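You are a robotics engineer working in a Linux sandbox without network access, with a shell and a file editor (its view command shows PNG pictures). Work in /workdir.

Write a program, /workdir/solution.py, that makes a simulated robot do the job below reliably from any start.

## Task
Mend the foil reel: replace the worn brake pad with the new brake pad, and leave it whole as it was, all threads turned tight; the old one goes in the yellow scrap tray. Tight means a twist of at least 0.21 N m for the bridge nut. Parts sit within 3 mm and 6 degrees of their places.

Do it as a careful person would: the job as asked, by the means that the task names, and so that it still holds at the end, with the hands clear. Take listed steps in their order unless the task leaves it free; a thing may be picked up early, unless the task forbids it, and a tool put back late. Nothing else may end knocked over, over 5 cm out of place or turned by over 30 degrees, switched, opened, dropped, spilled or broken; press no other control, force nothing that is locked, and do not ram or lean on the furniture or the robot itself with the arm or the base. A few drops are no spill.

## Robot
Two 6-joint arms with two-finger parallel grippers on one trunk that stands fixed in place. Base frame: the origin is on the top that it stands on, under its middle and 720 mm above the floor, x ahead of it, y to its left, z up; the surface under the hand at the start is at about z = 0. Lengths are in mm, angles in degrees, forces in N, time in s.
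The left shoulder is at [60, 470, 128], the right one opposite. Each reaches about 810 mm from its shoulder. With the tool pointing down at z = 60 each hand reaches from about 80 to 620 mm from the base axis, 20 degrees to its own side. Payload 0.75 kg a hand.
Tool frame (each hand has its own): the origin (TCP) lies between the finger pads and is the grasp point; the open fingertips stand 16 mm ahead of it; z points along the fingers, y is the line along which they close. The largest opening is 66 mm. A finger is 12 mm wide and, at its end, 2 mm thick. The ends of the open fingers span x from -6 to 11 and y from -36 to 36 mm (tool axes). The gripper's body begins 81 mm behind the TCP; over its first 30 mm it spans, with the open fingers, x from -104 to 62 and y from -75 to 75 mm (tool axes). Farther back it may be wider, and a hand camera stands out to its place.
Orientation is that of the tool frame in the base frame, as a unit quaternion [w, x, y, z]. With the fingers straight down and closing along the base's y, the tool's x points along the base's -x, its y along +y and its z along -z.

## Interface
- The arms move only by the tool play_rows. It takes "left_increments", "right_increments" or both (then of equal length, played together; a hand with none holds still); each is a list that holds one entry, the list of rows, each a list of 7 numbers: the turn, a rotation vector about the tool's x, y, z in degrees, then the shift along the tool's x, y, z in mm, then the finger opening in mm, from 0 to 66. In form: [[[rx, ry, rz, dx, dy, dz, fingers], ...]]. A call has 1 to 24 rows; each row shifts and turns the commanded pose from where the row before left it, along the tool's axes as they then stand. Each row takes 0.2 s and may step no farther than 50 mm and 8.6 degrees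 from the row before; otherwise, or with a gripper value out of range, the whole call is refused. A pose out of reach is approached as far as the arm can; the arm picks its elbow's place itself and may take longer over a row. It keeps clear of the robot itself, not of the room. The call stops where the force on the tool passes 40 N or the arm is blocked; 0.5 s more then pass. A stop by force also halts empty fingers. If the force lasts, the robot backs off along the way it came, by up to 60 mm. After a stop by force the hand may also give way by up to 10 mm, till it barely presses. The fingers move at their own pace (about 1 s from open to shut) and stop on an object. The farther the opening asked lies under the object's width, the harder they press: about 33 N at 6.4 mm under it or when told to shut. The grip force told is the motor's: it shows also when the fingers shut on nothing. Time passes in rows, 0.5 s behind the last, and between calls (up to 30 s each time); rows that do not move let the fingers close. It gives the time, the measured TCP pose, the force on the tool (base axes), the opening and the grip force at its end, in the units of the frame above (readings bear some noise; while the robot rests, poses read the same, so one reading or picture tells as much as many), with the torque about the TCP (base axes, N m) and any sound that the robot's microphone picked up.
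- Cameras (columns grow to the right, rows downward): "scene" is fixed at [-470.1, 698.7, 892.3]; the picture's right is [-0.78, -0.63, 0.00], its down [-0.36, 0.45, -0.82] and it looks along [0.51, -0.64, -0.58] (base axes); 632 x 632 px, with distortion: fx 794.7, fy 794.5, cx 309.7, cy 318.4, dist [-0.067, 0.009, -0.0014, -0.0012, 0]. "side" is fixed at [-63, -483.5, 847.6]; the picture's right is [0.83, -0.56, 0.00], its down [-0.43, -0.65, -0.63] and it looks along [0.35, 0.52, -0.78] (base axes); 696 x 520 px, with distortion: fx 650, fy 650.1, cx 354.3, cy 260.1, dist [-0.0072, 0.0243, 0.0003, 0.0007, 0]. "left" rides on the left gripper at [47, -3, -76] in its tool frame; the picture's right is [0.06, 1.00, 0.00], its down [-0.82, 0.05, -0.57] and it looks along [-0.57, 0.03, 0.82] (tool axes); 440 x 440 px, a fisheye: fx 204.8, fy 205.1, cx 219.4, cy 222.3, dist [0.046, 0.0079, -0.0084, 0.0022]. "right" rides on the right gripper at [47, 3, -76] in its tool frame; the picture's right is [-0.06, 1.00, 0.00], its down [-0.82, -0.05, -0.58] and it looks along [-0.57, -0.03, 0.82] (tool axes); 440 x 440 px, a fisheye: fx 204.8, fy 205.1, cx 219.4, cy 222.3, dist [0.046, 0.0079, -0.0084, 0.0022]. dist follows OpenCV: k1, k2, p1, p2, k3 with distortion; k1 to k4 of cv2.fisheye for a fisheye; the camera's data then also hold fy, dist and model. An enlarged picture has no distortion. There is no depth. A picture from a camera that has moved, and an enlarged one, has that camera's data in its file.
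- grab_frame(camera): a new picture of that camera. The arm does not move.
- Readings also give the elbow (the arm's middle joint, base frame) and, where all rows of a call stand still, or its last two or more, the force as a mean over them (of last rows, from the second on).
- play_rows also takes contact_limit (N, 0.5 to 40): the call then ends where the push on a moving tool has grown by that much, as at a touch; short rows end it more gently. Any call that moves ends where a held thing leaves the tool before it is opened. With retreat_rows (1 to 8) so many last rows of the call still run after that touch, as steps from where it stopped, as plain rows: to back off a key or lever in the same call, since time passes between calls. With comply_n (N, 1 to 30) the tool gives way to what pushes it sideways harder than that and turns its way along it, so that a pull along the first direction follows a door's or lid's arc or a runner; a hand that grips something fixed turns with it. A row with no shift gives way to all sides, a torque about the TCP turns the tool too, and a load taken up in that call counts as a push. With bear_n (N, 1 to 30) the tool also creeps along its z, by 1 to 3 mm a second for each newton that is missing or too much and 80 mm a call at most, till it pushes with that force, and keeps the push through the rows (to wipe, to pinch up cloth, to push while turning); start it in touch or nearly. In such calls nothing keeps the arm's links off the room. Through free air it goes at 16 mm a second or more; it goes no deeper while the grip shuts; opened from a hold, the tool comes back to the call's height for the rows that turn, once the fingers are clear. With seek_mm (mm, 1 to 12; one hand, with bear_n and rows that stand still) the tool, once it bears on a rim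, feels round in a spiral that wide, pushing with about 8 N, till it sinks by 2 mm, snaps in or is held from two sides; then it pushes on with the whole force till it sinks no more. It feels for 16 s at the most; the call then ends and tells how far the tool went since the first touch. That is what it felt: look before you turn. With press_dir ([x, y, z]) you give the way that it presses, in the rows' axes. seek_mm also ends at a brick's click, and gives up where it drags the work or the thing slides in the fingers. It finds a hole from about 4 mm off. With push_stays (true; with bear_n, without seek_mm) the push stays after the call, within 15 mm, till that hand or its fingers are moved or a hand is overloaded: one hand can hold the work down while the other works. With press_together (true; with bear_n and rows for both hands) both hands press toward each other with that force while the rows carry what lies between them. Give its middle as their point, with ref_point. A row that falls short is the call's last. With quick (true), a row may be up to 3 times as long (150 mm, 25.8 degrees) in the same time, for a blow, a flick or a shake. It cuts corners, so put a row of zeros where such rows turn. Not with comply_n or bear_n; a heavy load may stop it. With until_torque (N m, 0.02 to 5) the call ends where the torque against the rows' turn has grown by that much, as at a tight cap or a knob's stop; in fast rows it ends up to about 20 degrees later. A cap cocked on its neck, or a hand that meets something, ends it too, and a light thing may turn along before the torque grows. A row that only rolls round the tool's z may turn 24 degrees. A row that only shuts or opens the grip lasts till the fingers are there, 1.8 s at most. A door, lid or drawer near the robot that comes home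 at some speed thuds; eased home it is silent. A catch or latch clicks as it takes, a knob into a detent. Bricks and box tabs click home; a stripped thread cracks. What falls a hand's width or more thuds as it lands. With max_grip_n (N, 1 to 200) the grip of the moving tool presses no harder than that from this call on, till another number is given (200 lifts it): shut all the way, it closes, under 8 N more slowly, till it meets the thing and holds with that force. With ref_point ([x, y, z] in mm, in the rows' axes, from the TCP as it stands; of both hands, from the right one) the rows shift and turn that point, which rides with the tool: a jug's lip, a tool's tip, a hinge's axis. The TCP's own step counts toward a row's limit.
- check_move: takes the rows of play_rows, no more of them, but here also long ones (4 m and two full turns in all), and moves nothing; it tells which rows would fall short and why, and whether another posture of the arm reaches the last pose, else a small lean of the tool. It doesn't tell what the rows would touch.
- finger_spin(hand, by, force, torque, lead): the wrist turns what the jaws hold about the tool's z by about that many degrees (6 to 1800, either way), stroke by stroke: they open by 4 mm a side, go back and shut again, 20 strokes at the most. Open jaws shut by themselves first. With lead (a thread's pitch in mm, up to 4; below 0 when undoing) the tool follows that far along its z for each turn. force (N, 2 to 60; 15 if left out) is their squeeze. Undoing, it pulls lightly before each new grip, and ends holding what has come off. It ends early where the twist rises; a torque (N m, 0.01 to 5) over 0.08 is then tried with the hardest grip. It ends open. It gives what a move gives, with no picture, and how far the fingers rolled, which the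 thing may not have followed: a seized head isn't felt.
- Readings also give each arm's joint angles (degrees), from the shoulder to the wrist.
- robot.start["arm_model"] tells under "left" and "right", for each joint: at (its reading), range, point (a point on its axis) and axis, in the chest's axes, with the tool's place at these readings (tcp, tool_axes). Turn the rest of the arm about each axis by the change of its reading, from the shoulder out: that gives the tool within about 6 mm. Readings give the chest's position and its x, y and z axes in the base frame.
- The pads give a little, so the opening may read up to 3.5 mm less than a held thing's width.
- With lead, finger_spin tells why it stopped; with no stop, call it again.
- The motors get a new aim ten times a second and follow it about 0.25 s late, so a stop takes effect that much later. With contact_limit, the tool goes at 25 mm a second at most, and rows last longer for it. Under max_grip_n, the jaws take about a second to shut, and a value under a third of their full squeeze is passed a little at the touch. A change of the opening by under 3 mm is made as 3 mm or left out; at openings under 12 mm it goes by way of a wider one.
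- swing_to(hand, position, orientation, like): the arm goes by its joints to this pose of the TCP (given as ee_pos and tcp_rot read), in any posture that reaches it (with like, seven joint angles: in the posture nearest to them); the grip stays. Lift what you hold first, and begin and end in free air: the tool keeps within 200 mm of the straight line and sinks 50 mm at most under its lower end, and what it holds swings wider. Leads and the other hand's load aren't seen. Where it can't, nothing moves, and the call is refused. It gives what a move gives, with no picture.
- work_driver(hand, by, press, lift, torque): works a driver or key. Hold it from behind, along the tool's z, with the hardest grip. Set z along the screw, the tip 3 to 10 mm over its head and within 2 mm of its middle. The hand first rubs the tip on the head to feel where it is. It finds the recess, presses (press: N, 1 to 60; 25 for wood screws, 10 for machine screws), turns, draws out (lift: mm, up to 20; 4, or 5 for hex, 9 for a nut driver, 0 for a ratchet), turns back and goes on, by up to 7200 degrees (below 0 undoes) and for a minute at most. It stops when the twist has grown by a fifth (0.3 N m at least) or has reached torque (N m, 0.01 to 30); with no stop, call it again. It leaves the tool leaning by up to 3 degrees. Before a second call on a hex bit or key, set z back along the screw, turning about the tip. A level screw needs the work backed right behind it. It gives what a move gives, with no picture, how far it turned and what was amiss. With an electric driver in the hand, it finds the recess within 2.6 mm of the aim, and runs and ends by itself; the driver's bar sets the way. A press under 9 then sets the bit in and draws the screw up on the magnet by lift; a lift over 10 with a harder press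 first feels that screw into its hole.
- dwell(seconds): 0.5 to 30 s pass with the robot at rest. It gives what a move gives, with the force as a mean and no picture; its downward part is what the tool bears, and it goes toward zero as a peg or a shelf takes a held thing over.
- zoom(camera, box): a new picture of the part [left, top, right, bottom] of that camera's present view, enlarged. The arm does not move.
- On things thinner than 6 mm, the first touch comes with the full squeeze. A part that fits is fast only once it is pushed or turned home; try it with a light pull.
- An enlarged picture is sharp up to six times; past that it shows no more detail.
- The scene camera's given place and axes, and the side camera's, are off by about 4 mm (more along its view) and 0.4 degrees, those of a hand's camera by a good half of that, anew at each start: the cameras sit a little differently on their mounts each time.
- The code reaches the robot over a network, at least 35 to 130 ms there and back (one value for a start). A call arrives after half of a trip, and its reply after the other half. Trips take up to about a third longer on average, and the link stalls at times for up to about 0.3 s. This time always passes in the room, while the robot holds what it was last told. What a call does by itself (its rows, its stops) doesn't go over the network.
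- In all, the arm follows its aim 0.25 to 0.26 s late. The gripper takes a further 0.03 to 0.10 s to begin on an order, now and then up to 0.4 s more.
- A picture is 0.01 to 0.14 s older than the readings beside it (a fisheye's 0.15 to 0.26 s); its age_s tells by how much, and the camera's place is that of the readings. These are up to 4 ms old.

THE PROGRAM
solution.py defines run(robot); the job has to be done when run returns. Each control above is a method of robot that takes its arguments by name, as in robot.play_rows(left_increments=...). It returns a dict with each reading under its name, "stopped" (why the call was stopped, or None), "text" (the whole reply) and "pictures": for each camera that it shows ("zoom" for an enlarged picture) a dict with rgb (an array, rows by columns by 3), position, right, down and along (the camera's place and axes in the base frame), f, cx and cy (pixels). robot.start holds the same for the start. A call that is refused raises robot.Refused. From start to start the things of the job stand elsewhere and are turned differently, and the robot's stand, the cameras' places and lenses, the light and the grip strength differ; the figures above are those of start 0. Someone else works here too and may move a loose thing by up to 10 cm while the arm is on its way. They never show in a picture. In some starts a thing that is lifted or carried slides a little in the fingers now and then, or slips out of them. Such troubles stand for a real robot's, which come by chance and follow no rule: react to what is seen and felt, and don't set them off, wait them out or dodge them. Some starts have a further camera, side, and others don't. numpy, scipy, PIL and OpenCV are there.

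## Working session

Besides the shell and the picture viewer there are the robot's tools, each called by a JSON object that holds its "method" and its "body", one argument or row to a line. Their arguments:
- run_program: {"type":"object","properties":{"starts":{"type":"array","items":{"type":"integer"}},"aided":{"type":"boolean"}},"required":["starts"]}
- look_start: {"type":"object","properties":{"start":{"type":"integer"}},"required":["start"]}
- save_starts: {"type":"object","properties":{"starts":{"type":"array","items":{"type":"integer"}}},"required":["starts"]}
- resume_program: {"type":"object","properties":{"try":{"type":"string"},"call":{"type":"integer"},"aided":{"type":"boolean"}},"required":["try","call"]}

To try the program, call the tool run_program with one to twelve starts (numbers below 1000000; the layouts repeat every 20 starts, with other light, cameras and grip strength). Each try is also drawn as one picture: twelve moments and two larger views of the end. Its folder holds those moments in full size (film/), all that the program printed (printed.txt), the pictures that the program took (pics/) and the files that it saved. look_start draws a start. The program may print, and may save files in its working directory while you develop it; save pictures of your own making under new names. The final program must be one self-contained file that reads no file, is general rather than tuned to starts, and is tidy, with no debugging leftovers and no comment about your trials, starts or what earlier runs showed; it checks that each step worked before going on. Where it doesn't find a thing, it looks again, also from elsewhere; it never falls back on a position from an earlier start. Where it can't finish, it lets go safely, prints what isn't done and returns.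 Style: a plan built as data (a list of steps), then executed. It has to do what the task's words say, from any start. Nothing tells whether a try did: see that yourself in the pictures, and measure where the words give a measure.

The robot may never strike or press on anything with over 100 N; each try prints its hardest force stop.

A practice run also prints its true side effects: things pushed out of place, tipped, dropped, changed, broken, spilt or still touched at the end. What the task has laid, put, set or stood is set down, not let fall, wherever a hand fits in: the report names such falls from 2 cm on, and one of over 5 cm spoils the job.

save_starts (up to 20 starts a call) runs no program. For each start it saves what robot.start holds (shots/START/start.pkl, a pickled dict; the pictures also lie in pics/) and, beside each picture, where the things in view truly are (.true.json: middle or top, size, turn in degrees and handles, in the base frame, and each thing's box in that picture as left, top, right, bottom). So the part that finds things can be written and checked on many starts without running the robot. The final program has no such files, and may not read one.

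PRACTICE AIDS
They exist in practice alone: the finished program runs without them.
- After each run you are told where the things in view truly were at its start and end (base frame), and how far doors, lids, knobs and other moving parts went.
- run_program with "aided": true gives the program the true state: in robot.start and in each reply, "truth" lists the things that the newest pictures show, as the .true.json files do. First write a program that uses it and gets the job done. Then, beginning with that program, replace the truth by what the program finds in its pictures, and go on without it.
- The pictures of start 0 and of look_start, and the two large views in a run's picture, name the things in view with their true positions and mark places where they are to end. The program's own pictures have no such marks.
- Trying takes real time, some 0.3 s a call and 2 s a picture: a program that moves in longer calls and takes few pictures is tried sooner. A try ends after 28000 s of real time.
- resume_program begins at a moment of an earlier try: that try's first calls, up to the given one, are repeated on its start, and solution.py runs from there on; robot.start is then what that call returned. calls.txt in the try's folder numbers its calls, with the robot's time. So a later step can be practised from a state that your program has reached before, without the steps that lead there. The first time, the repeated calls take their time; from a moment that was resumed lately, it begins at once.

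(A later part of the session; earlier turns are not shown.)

```bash
cd /workdir; cat dev/src/c_models.py
```

```text
# ---------------------------------------------------------------- the hand and the things

MOUNTS = {'left': twist([46.891, -2.791, -75.288, -28.084, -26.437, 83.679]),
          'right': twist([46.853, 2.216, -75.648, -26.884, -28.538, 90.251])}
FULL_OPEN = 66


def finger_edges(opening):
    shape = Shape()
    A, B, inner, outer = np.array([[8.6, .13, 16.55], [-1.4, -.08, 15.95], [-24.6, 6.5, -48.4], [15.1, 19.1, -19.4]])
    for side in (-1, 1):
        def on(p):
            return p * [1, side, 1] + [0, side * opening / 2, 0]
        shape.line(on(.85 * A + .15 * B), on(.85 * B + .15 * A), (0, side, 0), 'dark', 1)
        shape.line(on(.97 * B + .03 * inner), on(inner), (0, side, 0), 'dark', 2)
        shape.line(on(.97 * A + .03 * outer + [0, .5, 0]), on(.8 * outer + .2 * A), (-1, 0, 0), 'dark', 2)
    return shape


BLADE = np.array([[8.6, 0, 16.5], [-1.4, 0, 16], [8.6, 1.5, 16.5], [-1.4, 1.5, 16], [-28, 7.5, -56], [-28, 27.5, -56],
                  [19, 6, -38], [19, 27.5, -38], [19, 7.5, -70], [19, 27.5, -70], [-20, 8, -70], [-20, 27.5, -70]])
KNUCKLE = np.array([[x, y, z] for y in (7, 27.5) for x, z in ((18, -36), (26, -42), (28, -50), (24, -57), (10, -50))])


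FINGER = np.vstack([BLADE, KNUCKLE])
HAND_BODY = (corners((-14, -75, -83), (12, 75, -74)),                                                 # rail
             mirrored([(x, y, z) for x, y in ((-31, 20), (-21, 75), (20, 75), (37, 20)) for z in (-83.5, -104)]),
             np.vstack([apply(MOUNTS['left'], corners((-8, -8, -17), (8, 8, 0))) * [1, 0, 1] + [0, y, 0]
                        for y in (-11, 11)]),                                                          # camera
             mirrored([(x, 23, z) for x, z in ((-30, -106), (-104, -98), (-116, -122), (-78, -143), (-30, -138))]),
             np.vstack([ring(0, 0, 40, z, 8) for z in (-104, -150, -190, -228)]))                      # wrist
FINGERTIP = 16
PADS = frame((0, 0, FINGERTIP - 3))  # where a held part pivots


def headroom(tool):
    """The height of the lowest point of the hand's body."""
    return apply(tool, np.vstack(HAND_BODY))[:, 2].min()


def tipped(hold, angle):
    """The hold on a part that has turned between the pads."""
    return PADS @ frame(turn=(0, angle, 0)) @ inv(PADS) @ hold


def fingers(opening, *pieces):
    return [P * [1, side, 1] + [0, side * opening / 2, 0] for side in (-1, 1) for P in pieces]


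@functools.lru_cache(None)
def finger_solids(opening):
    return [hull(P) for P in fingers(opening, BLADE, KNUCKLE)] + [box((-25, -75, -100), (22, 75, -71))]


@functools.lru_cache(None)
def hand_shape(opening):
    shape, pieces = Shape(), fingers(opening, FINGER) + list(HAND_BODY)
    shape.balls, shape.solids = [as_balls(P) for P in pieces], [hull(P) for P in pieces]
    return shape


# The reel's frame stands on the table under the spindle, with y along the bridge.
STUD_Y, STUD_TOP, SPINDLE_TOP, NUT_HOME, NUT_LOOSE, THREAD_PITCH = 80, 135.5, 121, 122, 129.5, 1.25


def stand_shape():
    """What stays of the reel when all loose parts are off: plate, label, bolts, rollers, posts, spindle."""
    shape = Shape().rectangle(-50.3, 50.3, 108.5, 7.5, 'blue').rectangle(-46.3, -32.7, 26.4, 8, 'light', 2.5, 1)
    for side in (-1, 1):
        for x in (-39.3, 39.3):
            shape.rim(5.4, 10, 'unblue', at=(x, side * 97.4))
        roller, post = (37.9, side * 66.1), (0, side * STUD_Y)
        shape.drum(6.8, 30, 83.6, 'light', roller).rim(6.8, 83.6, 'light', at=roller).drum(3, 83.6, 88, at=roller)
        shape.drum(7, 10, 112, 'any', post).drum(4, 112, STUD_TOP, at=post)
    return shape.block(50.3, 108.5, -1, 7.5).drum(23, 7, 18).drum(5, 18, 108).drum(3.7, 104, SPINDLE_TOP)


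def whole_reel():
    shape = stand_shape()
    for side in (-1, 1):
        at = (0, side * STUD_Y)
        shape.drum(13.5, 122, 135, at=at).rim(13.5, 135, 'dark', at=at).rim(13.5, 122, 'dark', at=at)
    shape.rectangle(-15, 15, 95, 122, 'any', 4).rim(5.7, 122, 'light', True).block(15, 95, 112, 122)
    return shape.drum(27, 32, 82).drum(29, 27, 32).drum(29, 82, 86).rim(29.4, 85.2, 'red')


def leaflet_shape():
    shape, foot, top, half = Shape(), np.array([-96.5, 0, 2]), np.array([46, 0, 264]), np.array([0, 210, 0])
    shape.line(foot - half, foot + half, unit(top - foot), 'light', 8)
    for side in (-1, 1):
        shape.line(foot + side * half, top + side * half, (0, -side, 0), 'light', 8)
    shape.line(top - half, top + half, unit(foot - top), 'light', 12)
    shape.balls.append(as_balls(np.vstack(shape.marks)[:, :3]))
    shape.solids.append(hull(mirrored([foot + half, top + half, (-96.5, 210, -1), (96.5, 210, -1)])))
    return shape


def tray_shape():
    shape = Shape().rectangle(-50, 50, 60, 28, 'yellow', 4, 9)
    shape.balls.append(as_balls(np.vstack(Shape().rectangle(-48, 48, 58, 26, 'any', 5).marks)[:, :3], 2))
    return shape


class Thing:
    """Something on the table. A search for it goes by its outline, in steps of the given length and over
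    the given yaws, and counts so many views as witnesses. Its footprint is a rectangle (half) grown by radius."""

    def __init__(self, name, shape, outline, step, yaws=(0,), half=(0, 0), radius=0, margin=4, witnesses=2):
        self.name, self.shape, self.outline, self.step, self.yaws = name, shape, outline, step, np.array(yaws, float)
        self.half, self.radius, self.margin, self.witnesses = np.array(half), radius, margin, witnesses
        self.pose = self.where = None  # where is 'reel', 'table', 'tray' or 'hand', or None while it is not known
        self.height, self.loose, self.dropped = 0, radius > 0, False
        self.lie, self.forms = np.eye(4), []  # its pose over the floor; the things that it may look like when toppled

    @property
    def toppled(self):
        return self.pose is not None and tilt_of(self.pose) > 60

    def middle(self, pose):
        return apply(pose, (0, 0, self.height / 2))[:2]

    def looks(self):
        return self.forms[0].shape if self.toppled else self.shape

    def distance(self, xy):
        local = (xy - self.pose[:2, 3]) @ self.pose[:2, :2]
        return np.linalg.norm(np.maximum(np.abs(local) - self.half, 0), axis=-1) - self.radius


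def fixtures():
    reel = Thing('reel', whole_reel(), Shape().rectangle(-50, 50, 108, 7.5, 'blue'), 12, range(-90, 90, 10), (50, 108),
                 witnesses=1)
    leaflet = Thing('leaflet', leaflet_shape(), leaflet_shape(), 18, range(-64, 65, 8), (96, 210), margin=10)
    return reel, leaflet, Thing('scrap tray', tray_shape(), tray_shape(), 10, range(-90, 90, 15), (50, 60))


def cant_cost(cant):
    return abs(cant) + cant ** 2 / 2


class Lean(collections.namedtuple('Lean', 'pitch yaw cant offset skew', defaults=(0, 0, 0, 0))):
    """How a hand stands to the part that it holds. offset is its distance from the middle, toward the wrist;
    skew is how far it is from closing square across a toppled part."""

    def effort(self):
        return abs(self.pitch) / 3 + cant_cost(self.cant) + (self.offset / 15) ** 2 + 3 * abs(self.skew) ** .5


class Part(Thing):
    """A loose part of the reel, with its origin under its middle. seat is its place in the reel's frame, mouth the
    height of the tip that it slides onto, width what the fingers span, grip their tips' height over its bottom."""

    spins, resting_yaws, cants = sorted(range(-180, 180, 10), key=abs), (0,), (0,)
    leans = [Lean(0)] + [Lean(way * pitch) for pitch in (8, 14, 17, 21, 26, 32, 38, 45, 52) for way in (1, -1)]

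    def __init__(self, name, shape, outline, radius, height, seat, width, grip, mouth=SPINDLE_TOP, spare=16):
        super().__init__(name, shape, outline, max(3, radius / 5), radius=radius)
        self.height, self.seat, self.grip, self.mouth, self.spare = height, frame(seat), grip, mouth, spare
        self.widths = [width]
        self.hold = None  # its pose in the frame of the tool that holds it
        self.silhouette = self.waist = self.tilts = None

    def may_topple(self, silhouette, waist, rest, tilts):
        """It can also come to rest at the tilt rest, and is then gripped at the height waist on its axis.
        On its way back upright it may be let go at any of tilts."""
        self.silhouette, self.waist, self.tilts = silhouette, waist, tilts
        self.widths += [2 * r for _, r, z0, z1, _ in silhouette.walls if z0 < waist < z1]
        turn = 1 if rest == 180 else 180 if self.reversible else 360
        self.forms = [Thing(self.name, silhouette, silhouette, self.step, range(0, turn, 20), radius=self.radius)]
        self.forms[0].lie = self.lying(rest)
        return self

    @property
    def reversible(self):
        """Whether it looks the same either way up."""
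        return self.waist == self.height / 2

    @property
    def width(self):
        return self.widths[int(self.toppled)]

    @property
    def least_width(self):
        return min(self.width, self.height) if self.toppled and self.reversible else self.width

    @property
    def open(self):
        return min(FULL_OPEN, self.width + self.spare)

    def lying(self, tilt):
        """Its pose when it touches the floor at that tilt, with its middle over the origin."""
        T = frame(turn=(0, tilt, 0)) @ frame((0, 0, -self.height / 2))
        return raised(T, -min(apply(T, (r, 0, z))[2] for _, r, *ends, _ in self.silhouette.walls for z in ends))

    def overturned(self, pose):
        return pose @ frame((0, 0, self.height), (0, 180, 0))

    def hold_for(self, lean):
        if self.toppled:
            lie = self.lying(tilt_of(self.pose))
            tool = downward(apply(lie, (0, 0, self.waist)), lean.yaw + lean.skew) @ frame(turn=(0, lean.pitch, 0))
            depth = 6 - 4 * (tool[:3, 2] @ lie[:3, 2]) ** 2
            return inv(tool @ frame((-3, 0, depth - FINGERTIP))) @ lie
        lowest = 5 * abs(np.sin(np.radians(lean.pitch))) + self.width / 2 * abs(np.sin(np.radians(lean.cant)))
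        tips = rot((0, 0, lean.yaw)) @ [lean.offset, 0, self.grip + lowest]
        tool = downward(tips, lean.yaw) @ frame(turn=(lean.cant, 0, 0)) @ frame(turn=(0, lean.pitch, 0))
        return inv(tool @ frame((0 if isinstance(self, Nut) else -1.5, 0, -FINGERTIP)))

    def leans_at(self, start):
        """Over a toppled part the hand leans toward its top. A small one can be pinched by its ends."""
        if not self.toppled:
            return self.leans
        skews = (0,) if tilt_of(start) > 150 else (0, 20, -20) + (70, -70, 90, -90) * (self.height < 20)
        leans = [Lean(way * pitch, 90 - 90 * way, skew=skew)
                 for pitch in (0, 14, 26, 33, 40, 45, 50, 55) for way in (1, -1) for skew in skews]
        return sorted(leans, key=Lean.effort)

    def landing(self, hold):
        """The hold to reckon with for setting it down: however it hangs, the hand must stay above the table."""
        holds = (tipped(hold, angle) for angle in sorted(range(-90, 91), key=abs))
        hold = next((hold for hold in holds if headroom(inv(hold)) > 18), hold)
        tips = apply(inv(hold), np.vstack(fingers(self.open, FINGER)))[:, 2].min()
        return hold @ frame((0, 0, min(0, tips)))


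class Bar(Part):
    """Its holes have play enough for it to go on and off canted about its length, where no hand gets it level."""

    spins, resting_yaws, cants = (0,), range(-180, 180, 30), (0, 2, -2, 4, -4, 5.5, -5.5)

    def __init__(self):
        outline = Shape().rectangle(-15, 15, 95, 10, 'any', 4)
        shape = Shape().rectangle(-15, 15, 95, 10, 'any', 4).block(15, 95, 0, 10).rim(5.7, 10, 'any', True)
        for side in (-1, 1):
            shape.rim(4.6, 10, 'any', True, (0, side * STUD_Y))
        super().__init__('bridge bar', shape, outline, radius=15, height=10,
                         seat=(0, 0, 112), width=30, grip=1.5, mouth=STUD_TOP, spare=20)
        self.half, self.step, self.yaws = np.array([0, 80]), 7, np.arange(-90., 90, 6)

    def leans_at(self, start):
        """Off its studs it comes best when it is held near its middle; there the hand may stand more canted."""
        pitches, cants, offsets = (0, 12, -12, 24, -24, 36, 42), self.cants + (7, -7, 8.5, -8.5, 10, -10), (0, 15)
        if start[2, 3] < 50:
            pitches, cants, offsets = pitches + (48,), (0,), (0, 25, 38, 50)
        leans = itertools.product(pitches, (90, -90), cants, offsets)
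        return sorted((Lean(*lean) for lean in leans if lean[0] > 30 or not lean[3]), key=Lean.effort)


class Nut(Part):
    """Its seat rises and sinks with the turns that it is given."""

    def __init__(self, name, side):
        shape = Shape().drum(13.25, 0, 12.7).rim(13.35, 12.7, 'any').rim(13.35, 0, 'dark').rim(4.4, 12.7, 'any', True)
        super().__init__(name, shape, Shape().rim(14, 6, 'dark'), radius=14, height=13,
                         seat=(0, side * STUD_Y, NUT_HOME), width=28, grip=5, mouth=STUD_TOP, spare=14)
        self.may_topple(Silhouette(4.4, (13.5, 0, 13, 'dark')), 6.5, 90, (0, 25, 45, 90, 100))


def pad(name, tone):
    shape = Shape().drum(25, 0, 9).rim(25, 9, 'any').rim(25, 0, tone).rim(5.75, 9, 'any', True)
    return Part(name, shape, Shape().rim(25, 5, tone), radius=25, height=9, seat=(0, 0, 18), width=50, grip=2, spare=9)


def all_parts():
    hub = Shape().drum(29, 0, 5).drum(12, 5, 52).rim(29.1, 5, 'any').rim(12, 51.5, 'any').rim(5.6, 53, 'light', True)
    roll = Shape().drum(27, 0, 50).rim(27, 50, 'any').rim(27, 0, 'warm').rim(12.55, 50, 'light', True)
    flange = Shape().drum(29, 0, 4).drum(14, 4, 14).rim(29.1, 4, 'red').rim(13.9, 14, 'any').rim(5.6, 14, 'red', True)
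    spring = Shape().drum(9.4, 0, 15).rim(9.4, 15, 'green').rim(9.4, 0, 'green').rim(5.5, 15, 'green', True)
    parts = [
        pad('worn pad', 'any'), pad('new pad', 'warm'), Bar(), Nut('left nut', 1), Nut('right nut', -1),
        Part('hub', hub, Shape().rim(29, 5, 'any'), radius=29, height=53, seat=(0, 0, 27), width=24, grip=30)
        .may_topple(Silhouette(5.6, (29, 0, 5, 'any'), (12, 5, 52, 'any')), 40, 110, (0, 20, 35)),
        Part('foil roll', roll, Shape().rim(27, 50, 'warm'), radius=27, height=50, seat=(0, 0, 32), width=54, grip=30,
             mouth=80).may_topple(Silhouette(12.55, (27, 0, 50, 'warm')), 25, 90, (0, 12, 24)),
        Part('flange', flange, Shape().rim(29, 4, 'red'), radius=29, height=14, seat=(0, 0, 82), width=28, grip=6.5)
        .may_topple(Silhouette(5.6, (29, 0, 4, 'red'), (14, 4, 14, 'any')), 2, 180, (66, 72, 76)),
        Part('spring', spring, Shape().rim(9.5, 9, 'green'), radius=9.5, height=15, seat=(0, 0, 96), width=19, grip=4)
        .may_topple(Silhouette(5.5, (9.1, 0, 15, 'green')), 7.5, 90, (0, 15, 30)),
    ]
    return {part.name: part for part in parts}
```

```bash
cd /workdir; ls runs/045_start321 runs/045_start321/fits | head -80; sed -n 80,145p runs/045_start321/tap.txt | cut -c1-260
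```

```text
runs/045_start321:
calls.txt
checkpoints.txt
ck_01.pkl
ck_02.pkl
film
film.png
fits
give.txt
log.txt
pics
printed.txt
settle.txt
solution.py
tap.txt

runs/045_start321/fits:
0008_learn.jpg
0008_learn.pkl
0010_learn.jpg
0010_learn.pkl
0012_learn.jpg
0012_learn.pkl
0015_learn.jpg
0015_learn.pkl
0017_learn.jpg
0017_learn.pkl
0019_learn.jpg
0019_learn.pkl
0031_learn.jpg
0031_learn.pkl
0031_tip.jpg
0031_tip.pkl
0072_load.jpg
0072_load.pkl
0074_load.jpg
0074_load.pkl
0082_sight.jpg
0082_sight.pkl
0086_learn.jpg
0086_learn.pkl
0086_tip.jpg
0086_tip.pkl
0101_learn.jpg
0101_learn.pkl
0101_tip.jpg
0101_tip.pkl
0113_learn.jpg
0113_learn.pkl
0113_tip.jpg
0113_tip.pkl
0124_learn.jpg
0124_learn.pkl
0124_tip.jpg
0124_tip.pkl
left_opening: 66.0
left_gripper_force: 0.0
left_joint angles: [68.0, -0.9, 0.0, 100.1, 3.2, 79.4, 31.8]
left_elbow: [80.0, 419.1, 428.9]
right_ee_pos: [238.5, -393.1, 214.3]
right_tcp_rot: [-0.004, -0.258, 0.966, 0.007]
right_force: [-0.8, -0.9, 0.5]
right_ft_torque: [0.01, 0.05, 0.01]
right_opening: 66.0
right_gripper_force: 0.1
right_joint angles: [22.5, -31.2, 0.0, 121.5, 0.9, 90.1, -7.5]
right_elbow: [-37.0, -510.1, 414.9]
left joints allow a turn about the tool's z of: [200.0, -140.0]
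chest position: [-0.1, 0.0, 128.0]
chest axes: [[1.0, 0.0, 0.0], [0.0, 1.0, 0.0], [0.0, 0.0, 1.0]]
== 10 grab_frame {'camera': 'left'} stopped=None
taken
== 11 play_rows {'left_increments': 10} stopped=None
time_s: 22.6
left_ee_pos: [182.4, 126.8, 168.7]
left_tcp_rot: [-0.028, -0.207, 0.978, -0.016]
left_force: [0.8, 0.1, 1.9]
left_ft_torque: [0.08, -0.01, -0.13]
left_opening: 66.0
left_gripper_force: 0.0
left_joint angles: [68.5, 1.2, 0.0, 100.1, 3.6, 77.5, 91.5]
left_elbow: [84.1, 409.0, 426.8]
right_ee_pos: [238.5, -393.0, 214.3]
right_tcp_rot: [-0.004, -0.258, 0.966, 0.007]
right_force: [-1.0, -0.9, 1.0]
right_ft_torque: [-0.03, 0.06, 0.01]
right_opening: 66.0
right_gripper_force: 0.0
right_joint angles: [22.5, -31.2, 0.0, 121.5, 0.9, 90.1, -7.5]
right_elbow: [-35.9, -510.1, 416.3]
left joints allow a turn about the tool's z of: [260.0, -80.0]
chest position: [-0.1, 0.0, 128.0]
chest axes: [[1.0, 0.0, 0.0], [0.0, 1.0, 0.0], [0.0, 0.0, 1.0]]
== 12 grab_frame {'camera': 'left'} stopped=None
taken
== 13 play_rows {'left_increments': 13} stopped=None
time_s: 26.3
left_ee_pos: [238.1, 387.6, 222.3]
left_tcp_rot: [0.006, 0.261, 0.965, -0.006]
left_force: [3.2, -3.6, 1.9]
left_ft_torque: [-0.1, -0.05, 0.09]
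left_opening: 66.0
left_gripper_force: 0.0
left_joint angles: [24.3, -31.6, 0.0, 120.2, 0.6, 90.7, -6.0]
left_elbow: [-37.0, 514.0, 415.0]
right_ee_pos: [238.5, -393.0, 214.2]
right_tcp_rot: [-0.004, -0.259, 0.966, 0.007]
right_force: [-0.3, -1.0, -0.6]
right_ft_torque: [-0.02, 0.01, -0.01]
right_opening: 66.0
right_gripper_force: 0.1
right_joint angles: [22.5, -31.2, 0.0, 121.5, 0.9, 90.1, -7.5]
right_elbow: [-35.9, -510.1, 416.3]
left joints allow a turn about the tool's z of: [160.0, -180.0]
chest position: [-0.1, 0.0, 128.0]
chest axes: [[1.0, 0.0, 0.0], [0.0, 1.0, 0.0], [0.0, 0.0, 1.0]]
== 14 play_rows {'right_increments': 15} stopped=None
time_s: 29.9
left_ee_pos: [237.2, 388.5, 222.0]
left_tcp_rot: [0.005, 0.261, 0.965, -0.005]
left_force: [2.2, -2.7, 1.2]
```

```bash
cd /workdir; cat runs/045_start321/settle.txt | sed -n 1,200p | awk '$1>="#86"' | grep -E '^#(8[6-9]|9[0-9]|1[0-4][0-9]) ' | cut -c1-200; cat runs/045_start321/printed.txt | tail -30 | cut -c1-300; ls runs/045_start321/pics | tail -30; cat dev/mt.py
```

```text
take_off right nut: the right arm was stopped in row 6 (right hand): the held thing left the tool
take_off right nut: the fingers do not hold the right nut
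take_off right nut: the fingers do not hold the right nut
take_off right nut: the right arm was stopped in row 7 (right hand): the force on the tool passed its limit at 46 N (the readings are from after the stop)
take_off right nut: the right arm cannot reach [155. -41. 171.]
take_off right nut: the right arm cannot reach [155. -41. 171.]
take_off right nut: the right arm cannot reach [155. -41. 171.]
take_off right nut: the right arm cannot reach [155. -41. 171.]
Not done: take_off right nut; bring bridge bar table; take_off spring; bring flange table; bring foil roll table; bring hub table; bring worn pad tray; bring left nut table; bring right nut table; bring spring table; bring new pad reel; bring hub reel; bring foil roll reel; bring flange reel; bring 
019_right.json
019_right.png
021_right.json
021_right.png
024_right.json
024_right.png
026_scene.json
026_scene.png
027_side.json
027_side.png
030_right.json
030_right.png
034_left.json
034_left.png
039_left.json
039_left.png
090_left.json
090_left.png
092_left.json
092_left.png
101_left.json
101_left.png
106_right.json
106_right.png
122_right.json
122_right.png
135_right.json
135_right.png
147_right.json
147_right.png
import sys,cv2,numpy as np
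sys.path.insert(0,'/workdir/dev'); import h as H
run=sys.argv[1]; cols=int(sys.argv[2]); k=float(sys.argv[3]); ims=[]
for n in sys.argv[4:]:
    n,_,crop=n.partition('@')
    im=cv2.imread(f'/workdir/runs/{run}/pics/{n}.png')[:,:,::-1]
    if crop:
        x,y,r=map(int,crop.split(',')); im=im[max(0,y-r):y+r,max(0,x-r):x+r]
    im=cv2.resize(np.ascontiguousarray(im),None,fx=k,fy=k,interpolation=cv2.INTER_CUBIC)
    cv2.putText(im,n,(4,16),0,.55,(255,255,0),2); ims.append(im)
H.montage(ims,cols,'/workdir/pics/m.png')
```

View /workdir/runs/045_start321/film.png

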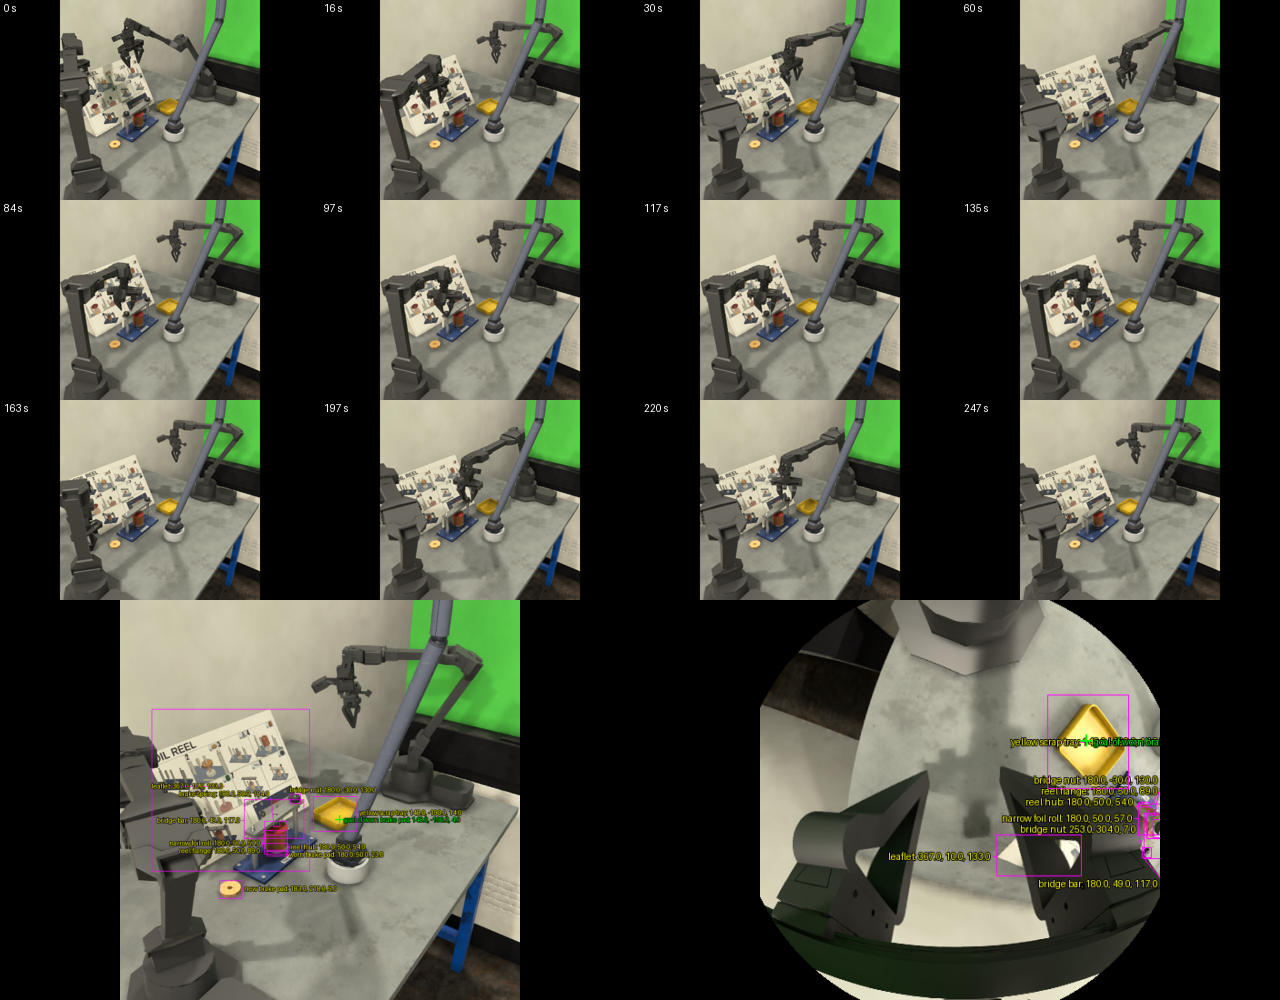

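```bash
cd /workdir; tail -45 runs/045_start321/settle.txt | cut -c1-220; awk '/^== 8[4-9] |^== 9[0-9] /{p=1} /^== 100 /{p=0} p' runs/045_start321/tap.txt | grep -E '^==|right_(ee|force|joint|open)|row|reach|short' | cut -c1-240
```

```text
40.000 1.000 0.000 0.000 1.157 0.048 -1.074 0.857 0.026 0.044 0.000 69.352 0.780 104.976 4.111 72.008 -166.956 69.652 1.305 105.069 3.462 72.132 -165.974 -0.068 -0.129 -0.003 0.572 -0.095 -0.204
44.000 1.000 0.000 0.000 1.692 -0.828 -1.470 0.273 0.008 0.027 0.000 69.339 0.714 104.830 4.106 72.221 -167.038 69.508 1.201 104.859 3.459 72.457 -166.200 -0.068 -0.129 -0.003 0.572 -0.095 -0.204
45.000 1.000 1.000 0.000 2.001 0.270 -1.712 1.999 -0.330 -0.336 0.673 69.817 1.821 104.303 4.185 72.488 -166.804 69.534 1.462 104.879 3.697 72.616 -166.915 0.013 -0.129 -0.226 0.538 -0.095 -0.204
46.000 1.000 2.000 0.000 1.231 -0.256 -1.061 1.142 -0.405 -0.009 0.404 69.901 1.821 103.990 4.106 72.652 -166.134 69.675 1.533 104.618 3.350 72.766 -166.407 0.013 -0.129 -0.278 0.705 -0.095 -0.126
50.000 1.000 0.000 0.000 1.925 -0.521 1.849 0.262 -0.052 -0.076 0.000 69.888 1.757 103.843 4.102 72.863 -166.658 69.692 1.739 103.958 3.533 72.906 -166.425 0.013 -0.129 -0.278 0.705 -0.095 -0.126
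51.000 1.000 1.000 0.000 1.722 -0.034 1.657 -0.938 0.100 -0.033 0.250 69.888 0.705 104.342 4.158 72.707 -166.551 69.750 1.517 103.998 3.543 72.931 -166.620 0.013 -0.192 -0.006 0.664 -0.144 -0.126
52.000 1.000 2.000 0.000 1.187 0.154 1.054 -1.048 0.100 -0.034 0.251 69.763 0.589 104.632 4.037 72.650 -166.551 69.746 1.398 104.125 3.543 72.923 -166.624 0.013 -0.192 0.158 0.544 -0.193 -0.126
56.000 1.000 0.000 0.000 1.119 0.379 -0.932 -0.980 -0.081 0.098 -0.000 69.750 0.525 104.484 4.033 72.862 -166.343 69.781 1.071 104.319 3.350 73.182 -165.755 0.013 -0.192 0.158 0.544 -0.193 -0.126
60.000 1.000 0.000 0.000 1.424 0.469 -1.242 -1.026 0.012 0.041 0.000 69.738 0.462 104.335 4.029 73.075 -166.624 69.732 0.909 104.284 3.437 73.309 -165.921 0.013 -0.192 0.158 0.544 -0.193 -0.126
61.000 1.000 1.000 0.000 1.235 0.162 -1.131 0.935 -0.352 0.097 0.520 69.745 1.570 104.335 3.927 72.931 -166.447 69.788 1.249 104.252 3.257 73.327 -166.335 0.013 -0.192 0.158 0.620 -0.316 -0.126
62.000 1.000 2.000 0.000 1.198 0.298 -0.850 1.580 -0.155 -0.021 0.533 69.745 1.570 104.335 4.102 72.877 -165.786 69.725 1.229 104.404 3.441 73.047 -166.461 0.013 -0.192 0.158 0.620 -0.250 0.276
66.000 1.000 0.000 0.000 1.460 0.393 -0.476 2.646 -0.410 -0.254 0.000 69.732 1.507 104.186 4.098 73.089 -166.636 69.682 1.483 104.073 3.583 73.442 -165.915 0.013 -0.192 0.158 0.620 -0.250 0.276
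67.000 1.000 1.000 0.000 0.995 0.275 -0.861 0.832 -0.212 -0.116 0.502 69.696 0.339 104.230 4.102 72.951 -166.039 69.681 1.186 104.082 3.514 73.497 -166.400 0.013 -0.227 0.158 0.620 -0.466 0.276
75.000 1.000 0.000 1.000 2.430 0.907 -2.249 0.645 0.140 -0.228 -0.042 39.993 -7.779 140.087 2.230 45.382 44.687 39.220 -8.400 139.636 2.512 45.819 43.322 0.503 0.001 0.509 -0.233 -0.466 0.966
76.000 1.000 1.000 1.000 2.259 1.512 -1.637 1.504 -0.188 -0.200 -0.276 40.296 -7.632 139.511 2.085 45.457 44.810 39.669 -8.142 139.573 2.119 45.833 44.264 0.503 0.001 0.288 -0.084 -0.456 0.945
77.000 1.000 2.000 1.000 1.707 1.453 -0.859 1.017 -0.196 -0.315 -0.054 40.491 -7.632 139.235 2.088 45.521 44.745 39.731 -8.063 139.358 2.223 46.055 44.032 0.503 0.001 0.227 -0.084 -0.456 0.945
87.000 -1.000 0.000 0.000 4.798 3.843 -2.851 -0.683 0.119 0.308 0.000 75.349 19.633 78.047 0.495 80.500 164.416 75.998 20.162 77.899 0.012 80.303 164.815 -0.379 0.091 -0.202 0.433 0.277 0.001
88.000 -1.000 1.000 0.000 1.084 0.279 -0.894 1.091 0.308 -0.049 0.137 74.829 19.408 78.490 0.660 80.354 163.935 75.371 20.192 78.176 0.302 80.237 164.304 -0.379 -0.164 -0.037 0.408 0.197 0.001
89.000 -1.000 2.000 0.000 1.091 0.007 -0.791 1.503 0.312 -0.219 0.124 74.668 19.143 78.723 0.768 80.221 163.760 75.262 20.230 78.196 0.463 80.223 164.171 -0.379 -0.467 0.177 0.354 0.078 -0.010
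90.000 -1.000 3.000 0.000 0.226 0.092 0.203 -0.078 0.239 -0.134 0.214 74.668 18.848 78.940 0.716 80.097 163.679 75.271 19.933 78.344 0.404 80.273 164.271 -0.379 -0.467 0.246 0.354 -0.096 -0.193
92.000 -1.000 0.000 0.000 1.995 -1.513 1.293 -0.284 -0.193 0.170 -0.000 74.610 20.310 81.691 0.634 76.856 163.834 75.086 19.829 81.539 0.227 76.628 164.019 -0.379 -0.106 0.246 0.295 0.025 -0.193
93.000 -1.000 1.000 0.000 2.246 -1.506 1.436 1.690 0.058 0.091 0.156 75.094 20.551 81.162 0.721 76.895 163.826 75.075 20.043 81.594 0.238 76.614 164.167 -0.250 -0.106 -0.082 0.433 0.201 -0.193
94.000 -1.000 2.000 0.000 2.176 -0.610 1.851 1.935 0.387 -0.068 0.154 75.243 20.594 80.845 0.807 77.068 163.974 75.140 20.174 81.443 0.309 76.989 164.218 -0.167 -0.106 -0.248 0.448 0.159 -0.193
95.000 -1.000 3.000 0.000 1.619 0.889 1.075 1.643 0.150 -0.314 0.052 75.346 20.594 80.543 0.822 77.068 164.026 75.218 20.124 81.466 0.614 76.846 164.150 -0.142 -0.106 -0.573 0.258 0.159 -0.193
102.000 -1.000 0.000 0.000 3.068 -0.676 -1.943 -4.553 -0.422 0.216 -0.001 75.667 18.846 79.028 0.273 79.593 154.984 75.329 19.776 77.693 0.170 80.392 155.441 0.107 -0.310 0.985 0.074 -0.719 -0.193
103.000 -1.000 1.000 0.000 0.640 0.057 -0.478 0.843 -0.158 0.155 -0.026 75.667 18.846 79.607 0.328 79.422 154.984 75.363 19.741 78.782 0.164 79.594 155.473 0.107 -0.310 0.985 0.115 -0.252 -0.193
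105.000 -1.000 0.000 0.000 6.741 1.858 5.552 6.683 1.486 -0.302 -0.007 75.093 20.465 82.399 0.429 76.757 153.635 75.328 20.269 82.204 0.187 77.286 154.692 0.038 0.152 0.448 0.119 0.092 -0.345
106.000 -1.000 1.000 0.000 4.790 2.118 3.728 4.271 1.171 -0.327 -0.076 75.048 19.661 81.450 0.387 77.019 153.946 75.380 20.323 81.652 0.300 77.478 154.648 -0.063 -0.042 0.148 0.119 -0.379 -0.345
107.000 -1.000 2.000 0.000 1.629 1.085 1.074 1.136 0.365 -0.238 -0.161 74.945 19.537 80.959 0.350 76.667 153.874 75.295 20.237 81.171 0.430 77.230 154.448 -0.080 -0.080 0.138 -0.030 -0.483 -0.345
108.000 -1.000 3.000 0.000 1.341 -0.245 -1.315 0.198 -0.298 0.031 -0.153 74.886 19.501 80.835 0.307 76.513 153.874 75.253 20.248 80.974 0.349 76.696 154.421 -0.097 -0.127 0.138 -0.030 -0.263 -0.345
114.000 -1.000 0.000 0.000 2.353 -0.064 -0.794 -4.427 -0.377 0.053 -0.001 74.731 18.827 78.934 0.479 79.626 143.414 75.172 19.643 77.953 0.388 80.292 144.196 -0.170 -0.328 0.631 0.098 -0.586 -0.531
115.000 -1.000 1.000 0.000 0.537 -0.237 0.294 0.763 -0.016 -0.058 -0.181 74.730 20.139 79.300 0.406 79.430 143.414 75.101 19.802 78.705 0.402 79.745 143.959 -0.170 -0.283 0.631 0.055 -0.396 -0.531
117.000 -1.000 0.000 0.000 1.749 -0.389 1.397 1.955 0.177 -0.034 -0.000 74.730 20.550 81.992 0.339 76.553 143.683 75.047 20.150 81.484 0.332 76.764 144.153 -0.170 -0.201 0.631 -0.058 -0.320 -0.531
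118.000 -1.000 1.000 0.000 3.547 -0.099 2.936 3.978 0.850 -0.076 0.006 74.730 20.573 81.456 0.370 76.623 143.623 75.089 20.362 81.557 0.196 77.135 144.225 -0.170 -0.201 0.249 0.123 -0.432 -0.531
119.000 -1.000 2.000 0.000 0.649 -0.061 0.243 1.197 0.288 -0.092 0.104 74.730 19.400 81.042 0.567 76.483 143.694 75.122 20.421 80.928 0.368 77.158 144.317 -0.170 -0.401 0.249 0.150 -0.595 -0.531
125.000 -1.000 0.000 0.000 2.647 0.659 -1.400 -4.294 -0.586 0.157 -0.002 74.873 18.731 78.768 0.502 79.460 133.276 75.257 19.580 78.021 0.354 79.919 133.722 -0.114 -0.442 0.397 0.109 -0.379 -0.531
126.000 -1.000 1.000 0.000 0.305 -0.059 0.110 -0.400 -0.311 0.403 0.003 74.794 19.993 79.068 0.363 79.435 133.191 75.251 19.533 78.839 0.046 79.345 133.763 -0.187 -0.160 0.397 0.268 0.010 -0.531
128.000 -1.000 0.000 0.000 2.653 0.500 1.055 -4.764 -0.123 -0.234 0.000 74.630 20.688 81.679 0.664 76.890 133.485 75.020 19.828 80.627 0.619 77.593 133.773 -0.187 0.212 0.727 0.210 -0.648 -0.531
129.000 -1.000 1.000 0.000 2.629 0.380 1.050 -4.760 -0.166 -0.074 0.009 74.630 21.030 81.870 0.727 76.443 133.485 75.070 19.777 80.706 0.475 77.482 133.850 -0.187 0.634 0.814 0.210 -0.959 -0.531
130.000 -1.000 2.000 0.000 2.663 0.277 1.125 -4.796 -0.522 -0.004 0.059 74.630 21.427 81.996 0.611 76.081 133.485 75.044 19.512 81.102 0.501 76.988 133.872 -0.187 1.295 0.814 0.160 -0.959 -0.531
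131.000 -1.000 3.000 0.000 2.612 0.096 1.138 -4.698 -0.478 -0.166 0.050 74.630 21.915 81.915 0.714 75.742 133.342 74.957 19.582 81.013 0.648 77.090 133.757 -0.187 1.713 0.814 0.115 -1.267 -0.531
135.000 -1.000 0.000 0.000 4.133 2.425 -2.983 -3.034 -0.866 -0.079 -0.003 74.628 21.864 81.791 0.713 75.918 133.458 75.461 20.024 80.526 0.754 76.632 133.468 -0.187 1.713 0.814 0.115 -1.267 -0.531
136.000 -1.000 1.000 0.000 4.061 2.209 -3.099 -2.832 -0.908 0.087 0.363 74.794 22.503 81.933 0.587 75.683 133.338 75.506 20.005 80.596 0.599 76.498 133.900 -0.442 1.879 0.987 0.038 -0.895 -0.531
137.000 -1.000 2.000 0.000 4.061 2.209 -3.099 -2.831 -0.909 0.086 0.263 74.563 22.648 82.148 0.441 75.993 132.510 75.505 20.004 80.597 0.602 76.497 133.798 -0.671 2.024 1.200 -0.110 -0.583 -0.888
138.000 -1.000 3.000 0.000 3.850 2.099 -2.898 -2.841 -0.853 0.181 -0.142 74.331 22.793 82.360 0.299 76.306 132.122 75.530 19.992 80.614 0.497 76.523 133.434 -0.929 2.181 1.397 -0.148 -0.297 -0.912
== 84 play_rows {'left_increments': 7} stopped=None
right_ee_pos: [237.8, -389.9, 222.5]
right_force: [1.4, 1.5, 1.9]
right_opening: 42.0
right_joint angles: [23.4, -31.7, 0.0, 120.2, 0.8, 90.9, -6.5]
== 85 play_rows {'right_increments': 19} stopped=None
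right_ee_pos: [173.2, -19.6, 153.2]
right_force: [-1.8, -9.0, -1.3]
right_opening: 42.0
right_joint angles: [76.0, 20.2, 0.0, 76.7, -0.2, 81.0, 164.9]
== 86 grab_frame {'camera': 'right'} stopped=None
== 87 play_rows {'right_increments': 1} stopped=None
right_ee_pos: [171.7, -21.7, 147.4]
right_force: [1.4, 7.6, 1.1]
right_opening: 42.0
right_joint angles: [76.0, 20.2, 0.0, 77.8, 0.1, 80.4, 164.8]
== 88 play_rows {'right_increments': 1} stopped=None
right_ee_pos: [175.4, -23.6, 145.7]
right_force: [2.7, 10.5, 1.2]
right_opening: 42.0
right_joint angles: [75.4, 20.2, 0.0, 78.1, 0.3, 80.3, 164.3]
== 89 play_rows {'right_increments': 1} stopped=None
right_ee_pos: [175.7, -23.7, 145.3]
right_force: [1.0, 7.8, -1.0]
right_opening: 42.0
right_joint angles: [75.3, 20.2, 0.0, 78.2, 0.5, 80.1, 164.3]
== 90 play_rows {'right_increments': 1} stopped=None
right_ee_pos: [175.6, -24.6, 146.9]
right_force: [2.0, 9.8, 0.9]
right_opening: 42.0
right_joint angles: [75.2, 19.9, 0.0, 78.4, 0.5, 80.2, 164.2]
== 91 play_rows {'right_increments': 4} stopped=None
right_ee_pos: [177.2, -26.6, 131.8]
right_force: [0.2, 1.3, 2.8]
right_opening: 42.0
right_joint angles: [75.1, 19.8, 0.0, 81.4, 0.3, 76.9, 164.0]
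== 92 play_rows {'right_increments': 1} stopped=None
right_ee_pos: [177.3, -26.4, 131.3]
right_force: [-0.1, 1.6, 2.6]
right_opening: 42.0
right_joint angles: [75.1, 19.9, 0.0, 81.5, 0.3, 76.7, 164.0]
== 93 play_rows {'right_increments': 1} stopped=None
right_ee_pos: [177.3, -26.6, 129.3]
right_force: [-0.2, -4.5, -0.3]
right_opening: 42.0
right_joint angles: [75.1, 20.1, 0.0, 81.5, 0.3, 76.7, 164.1]
== 94 play_rows {'right_increments': 1} stopped=None
right_ee_pos: [176.4, -27.0, 129.0]
right_force: [-0.3, -8.3, -1.8]
right_opening: 42.0
right_joint angles: [75.2, 20.1, 0.0, 81.5, 0.3, 76.9, 164.2]
== 95 play_rows {'right_increments': 1} stopped=None
right_ee_pos: [174.9, -26.2, 129.3]
right_force: [-1.6, -6.0, -1.7]
right_opening: 42.0
right_joint angles: [75.2, 20.2, 0.0, 81.4, 0.7, 76.9, 164.1]
== 96 play_rows {'right_increments': 1, 'max_grip_n': 200} stopped=None
right_ee_pos: [173.5, -25.5, 129.2]
right_force: [-0.8, -4.5, -0.6]
right_opening: 29.7
right_joint angles: [75.4, 20.2, 0.0, 81.4, 0.6, 76.9, 164.2]
== 97 play_rows {'right_increments': 14} stopped=stopped in row 6 (right hand): the held thing left the tool; the commanded pose is now the measured one
right_ee_pos: [202.3, -23.5, 132.6]
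right_force: [-0.7, -0.7, -1.1]
right_opening: 19.0
right_joint angles: [72.7, 20.5, 0.0, 80.4, -1.0, 75.3, 46.6]
stopped in row 6 (right hand): the held thing left the tool; the commanded pose is now the measured one
== 98 play_rows {'right_increments': 1, 'max_grip_n': 200} stopped=None
right_ee_pos: [206.7, -25.4, 132.7]
right_force: [1.1, -1.3, -0.3]
right_opening: 41.8
right_joint angles: [72.3, 20.5, 0.0, 80.3, -1.3, 75.5, 46.8]
== 99 play_rows {'right_increments': 4} stopped=None
right_ee_pos: [206.1, -23.3, 159.7]
right_force: [0.2, 0.0, -3.8]
right_opening: 42.0
right_joint angles: [72.3, 20.2, 0.0, 75.6, -0.9, 80.7, 46.9]
```

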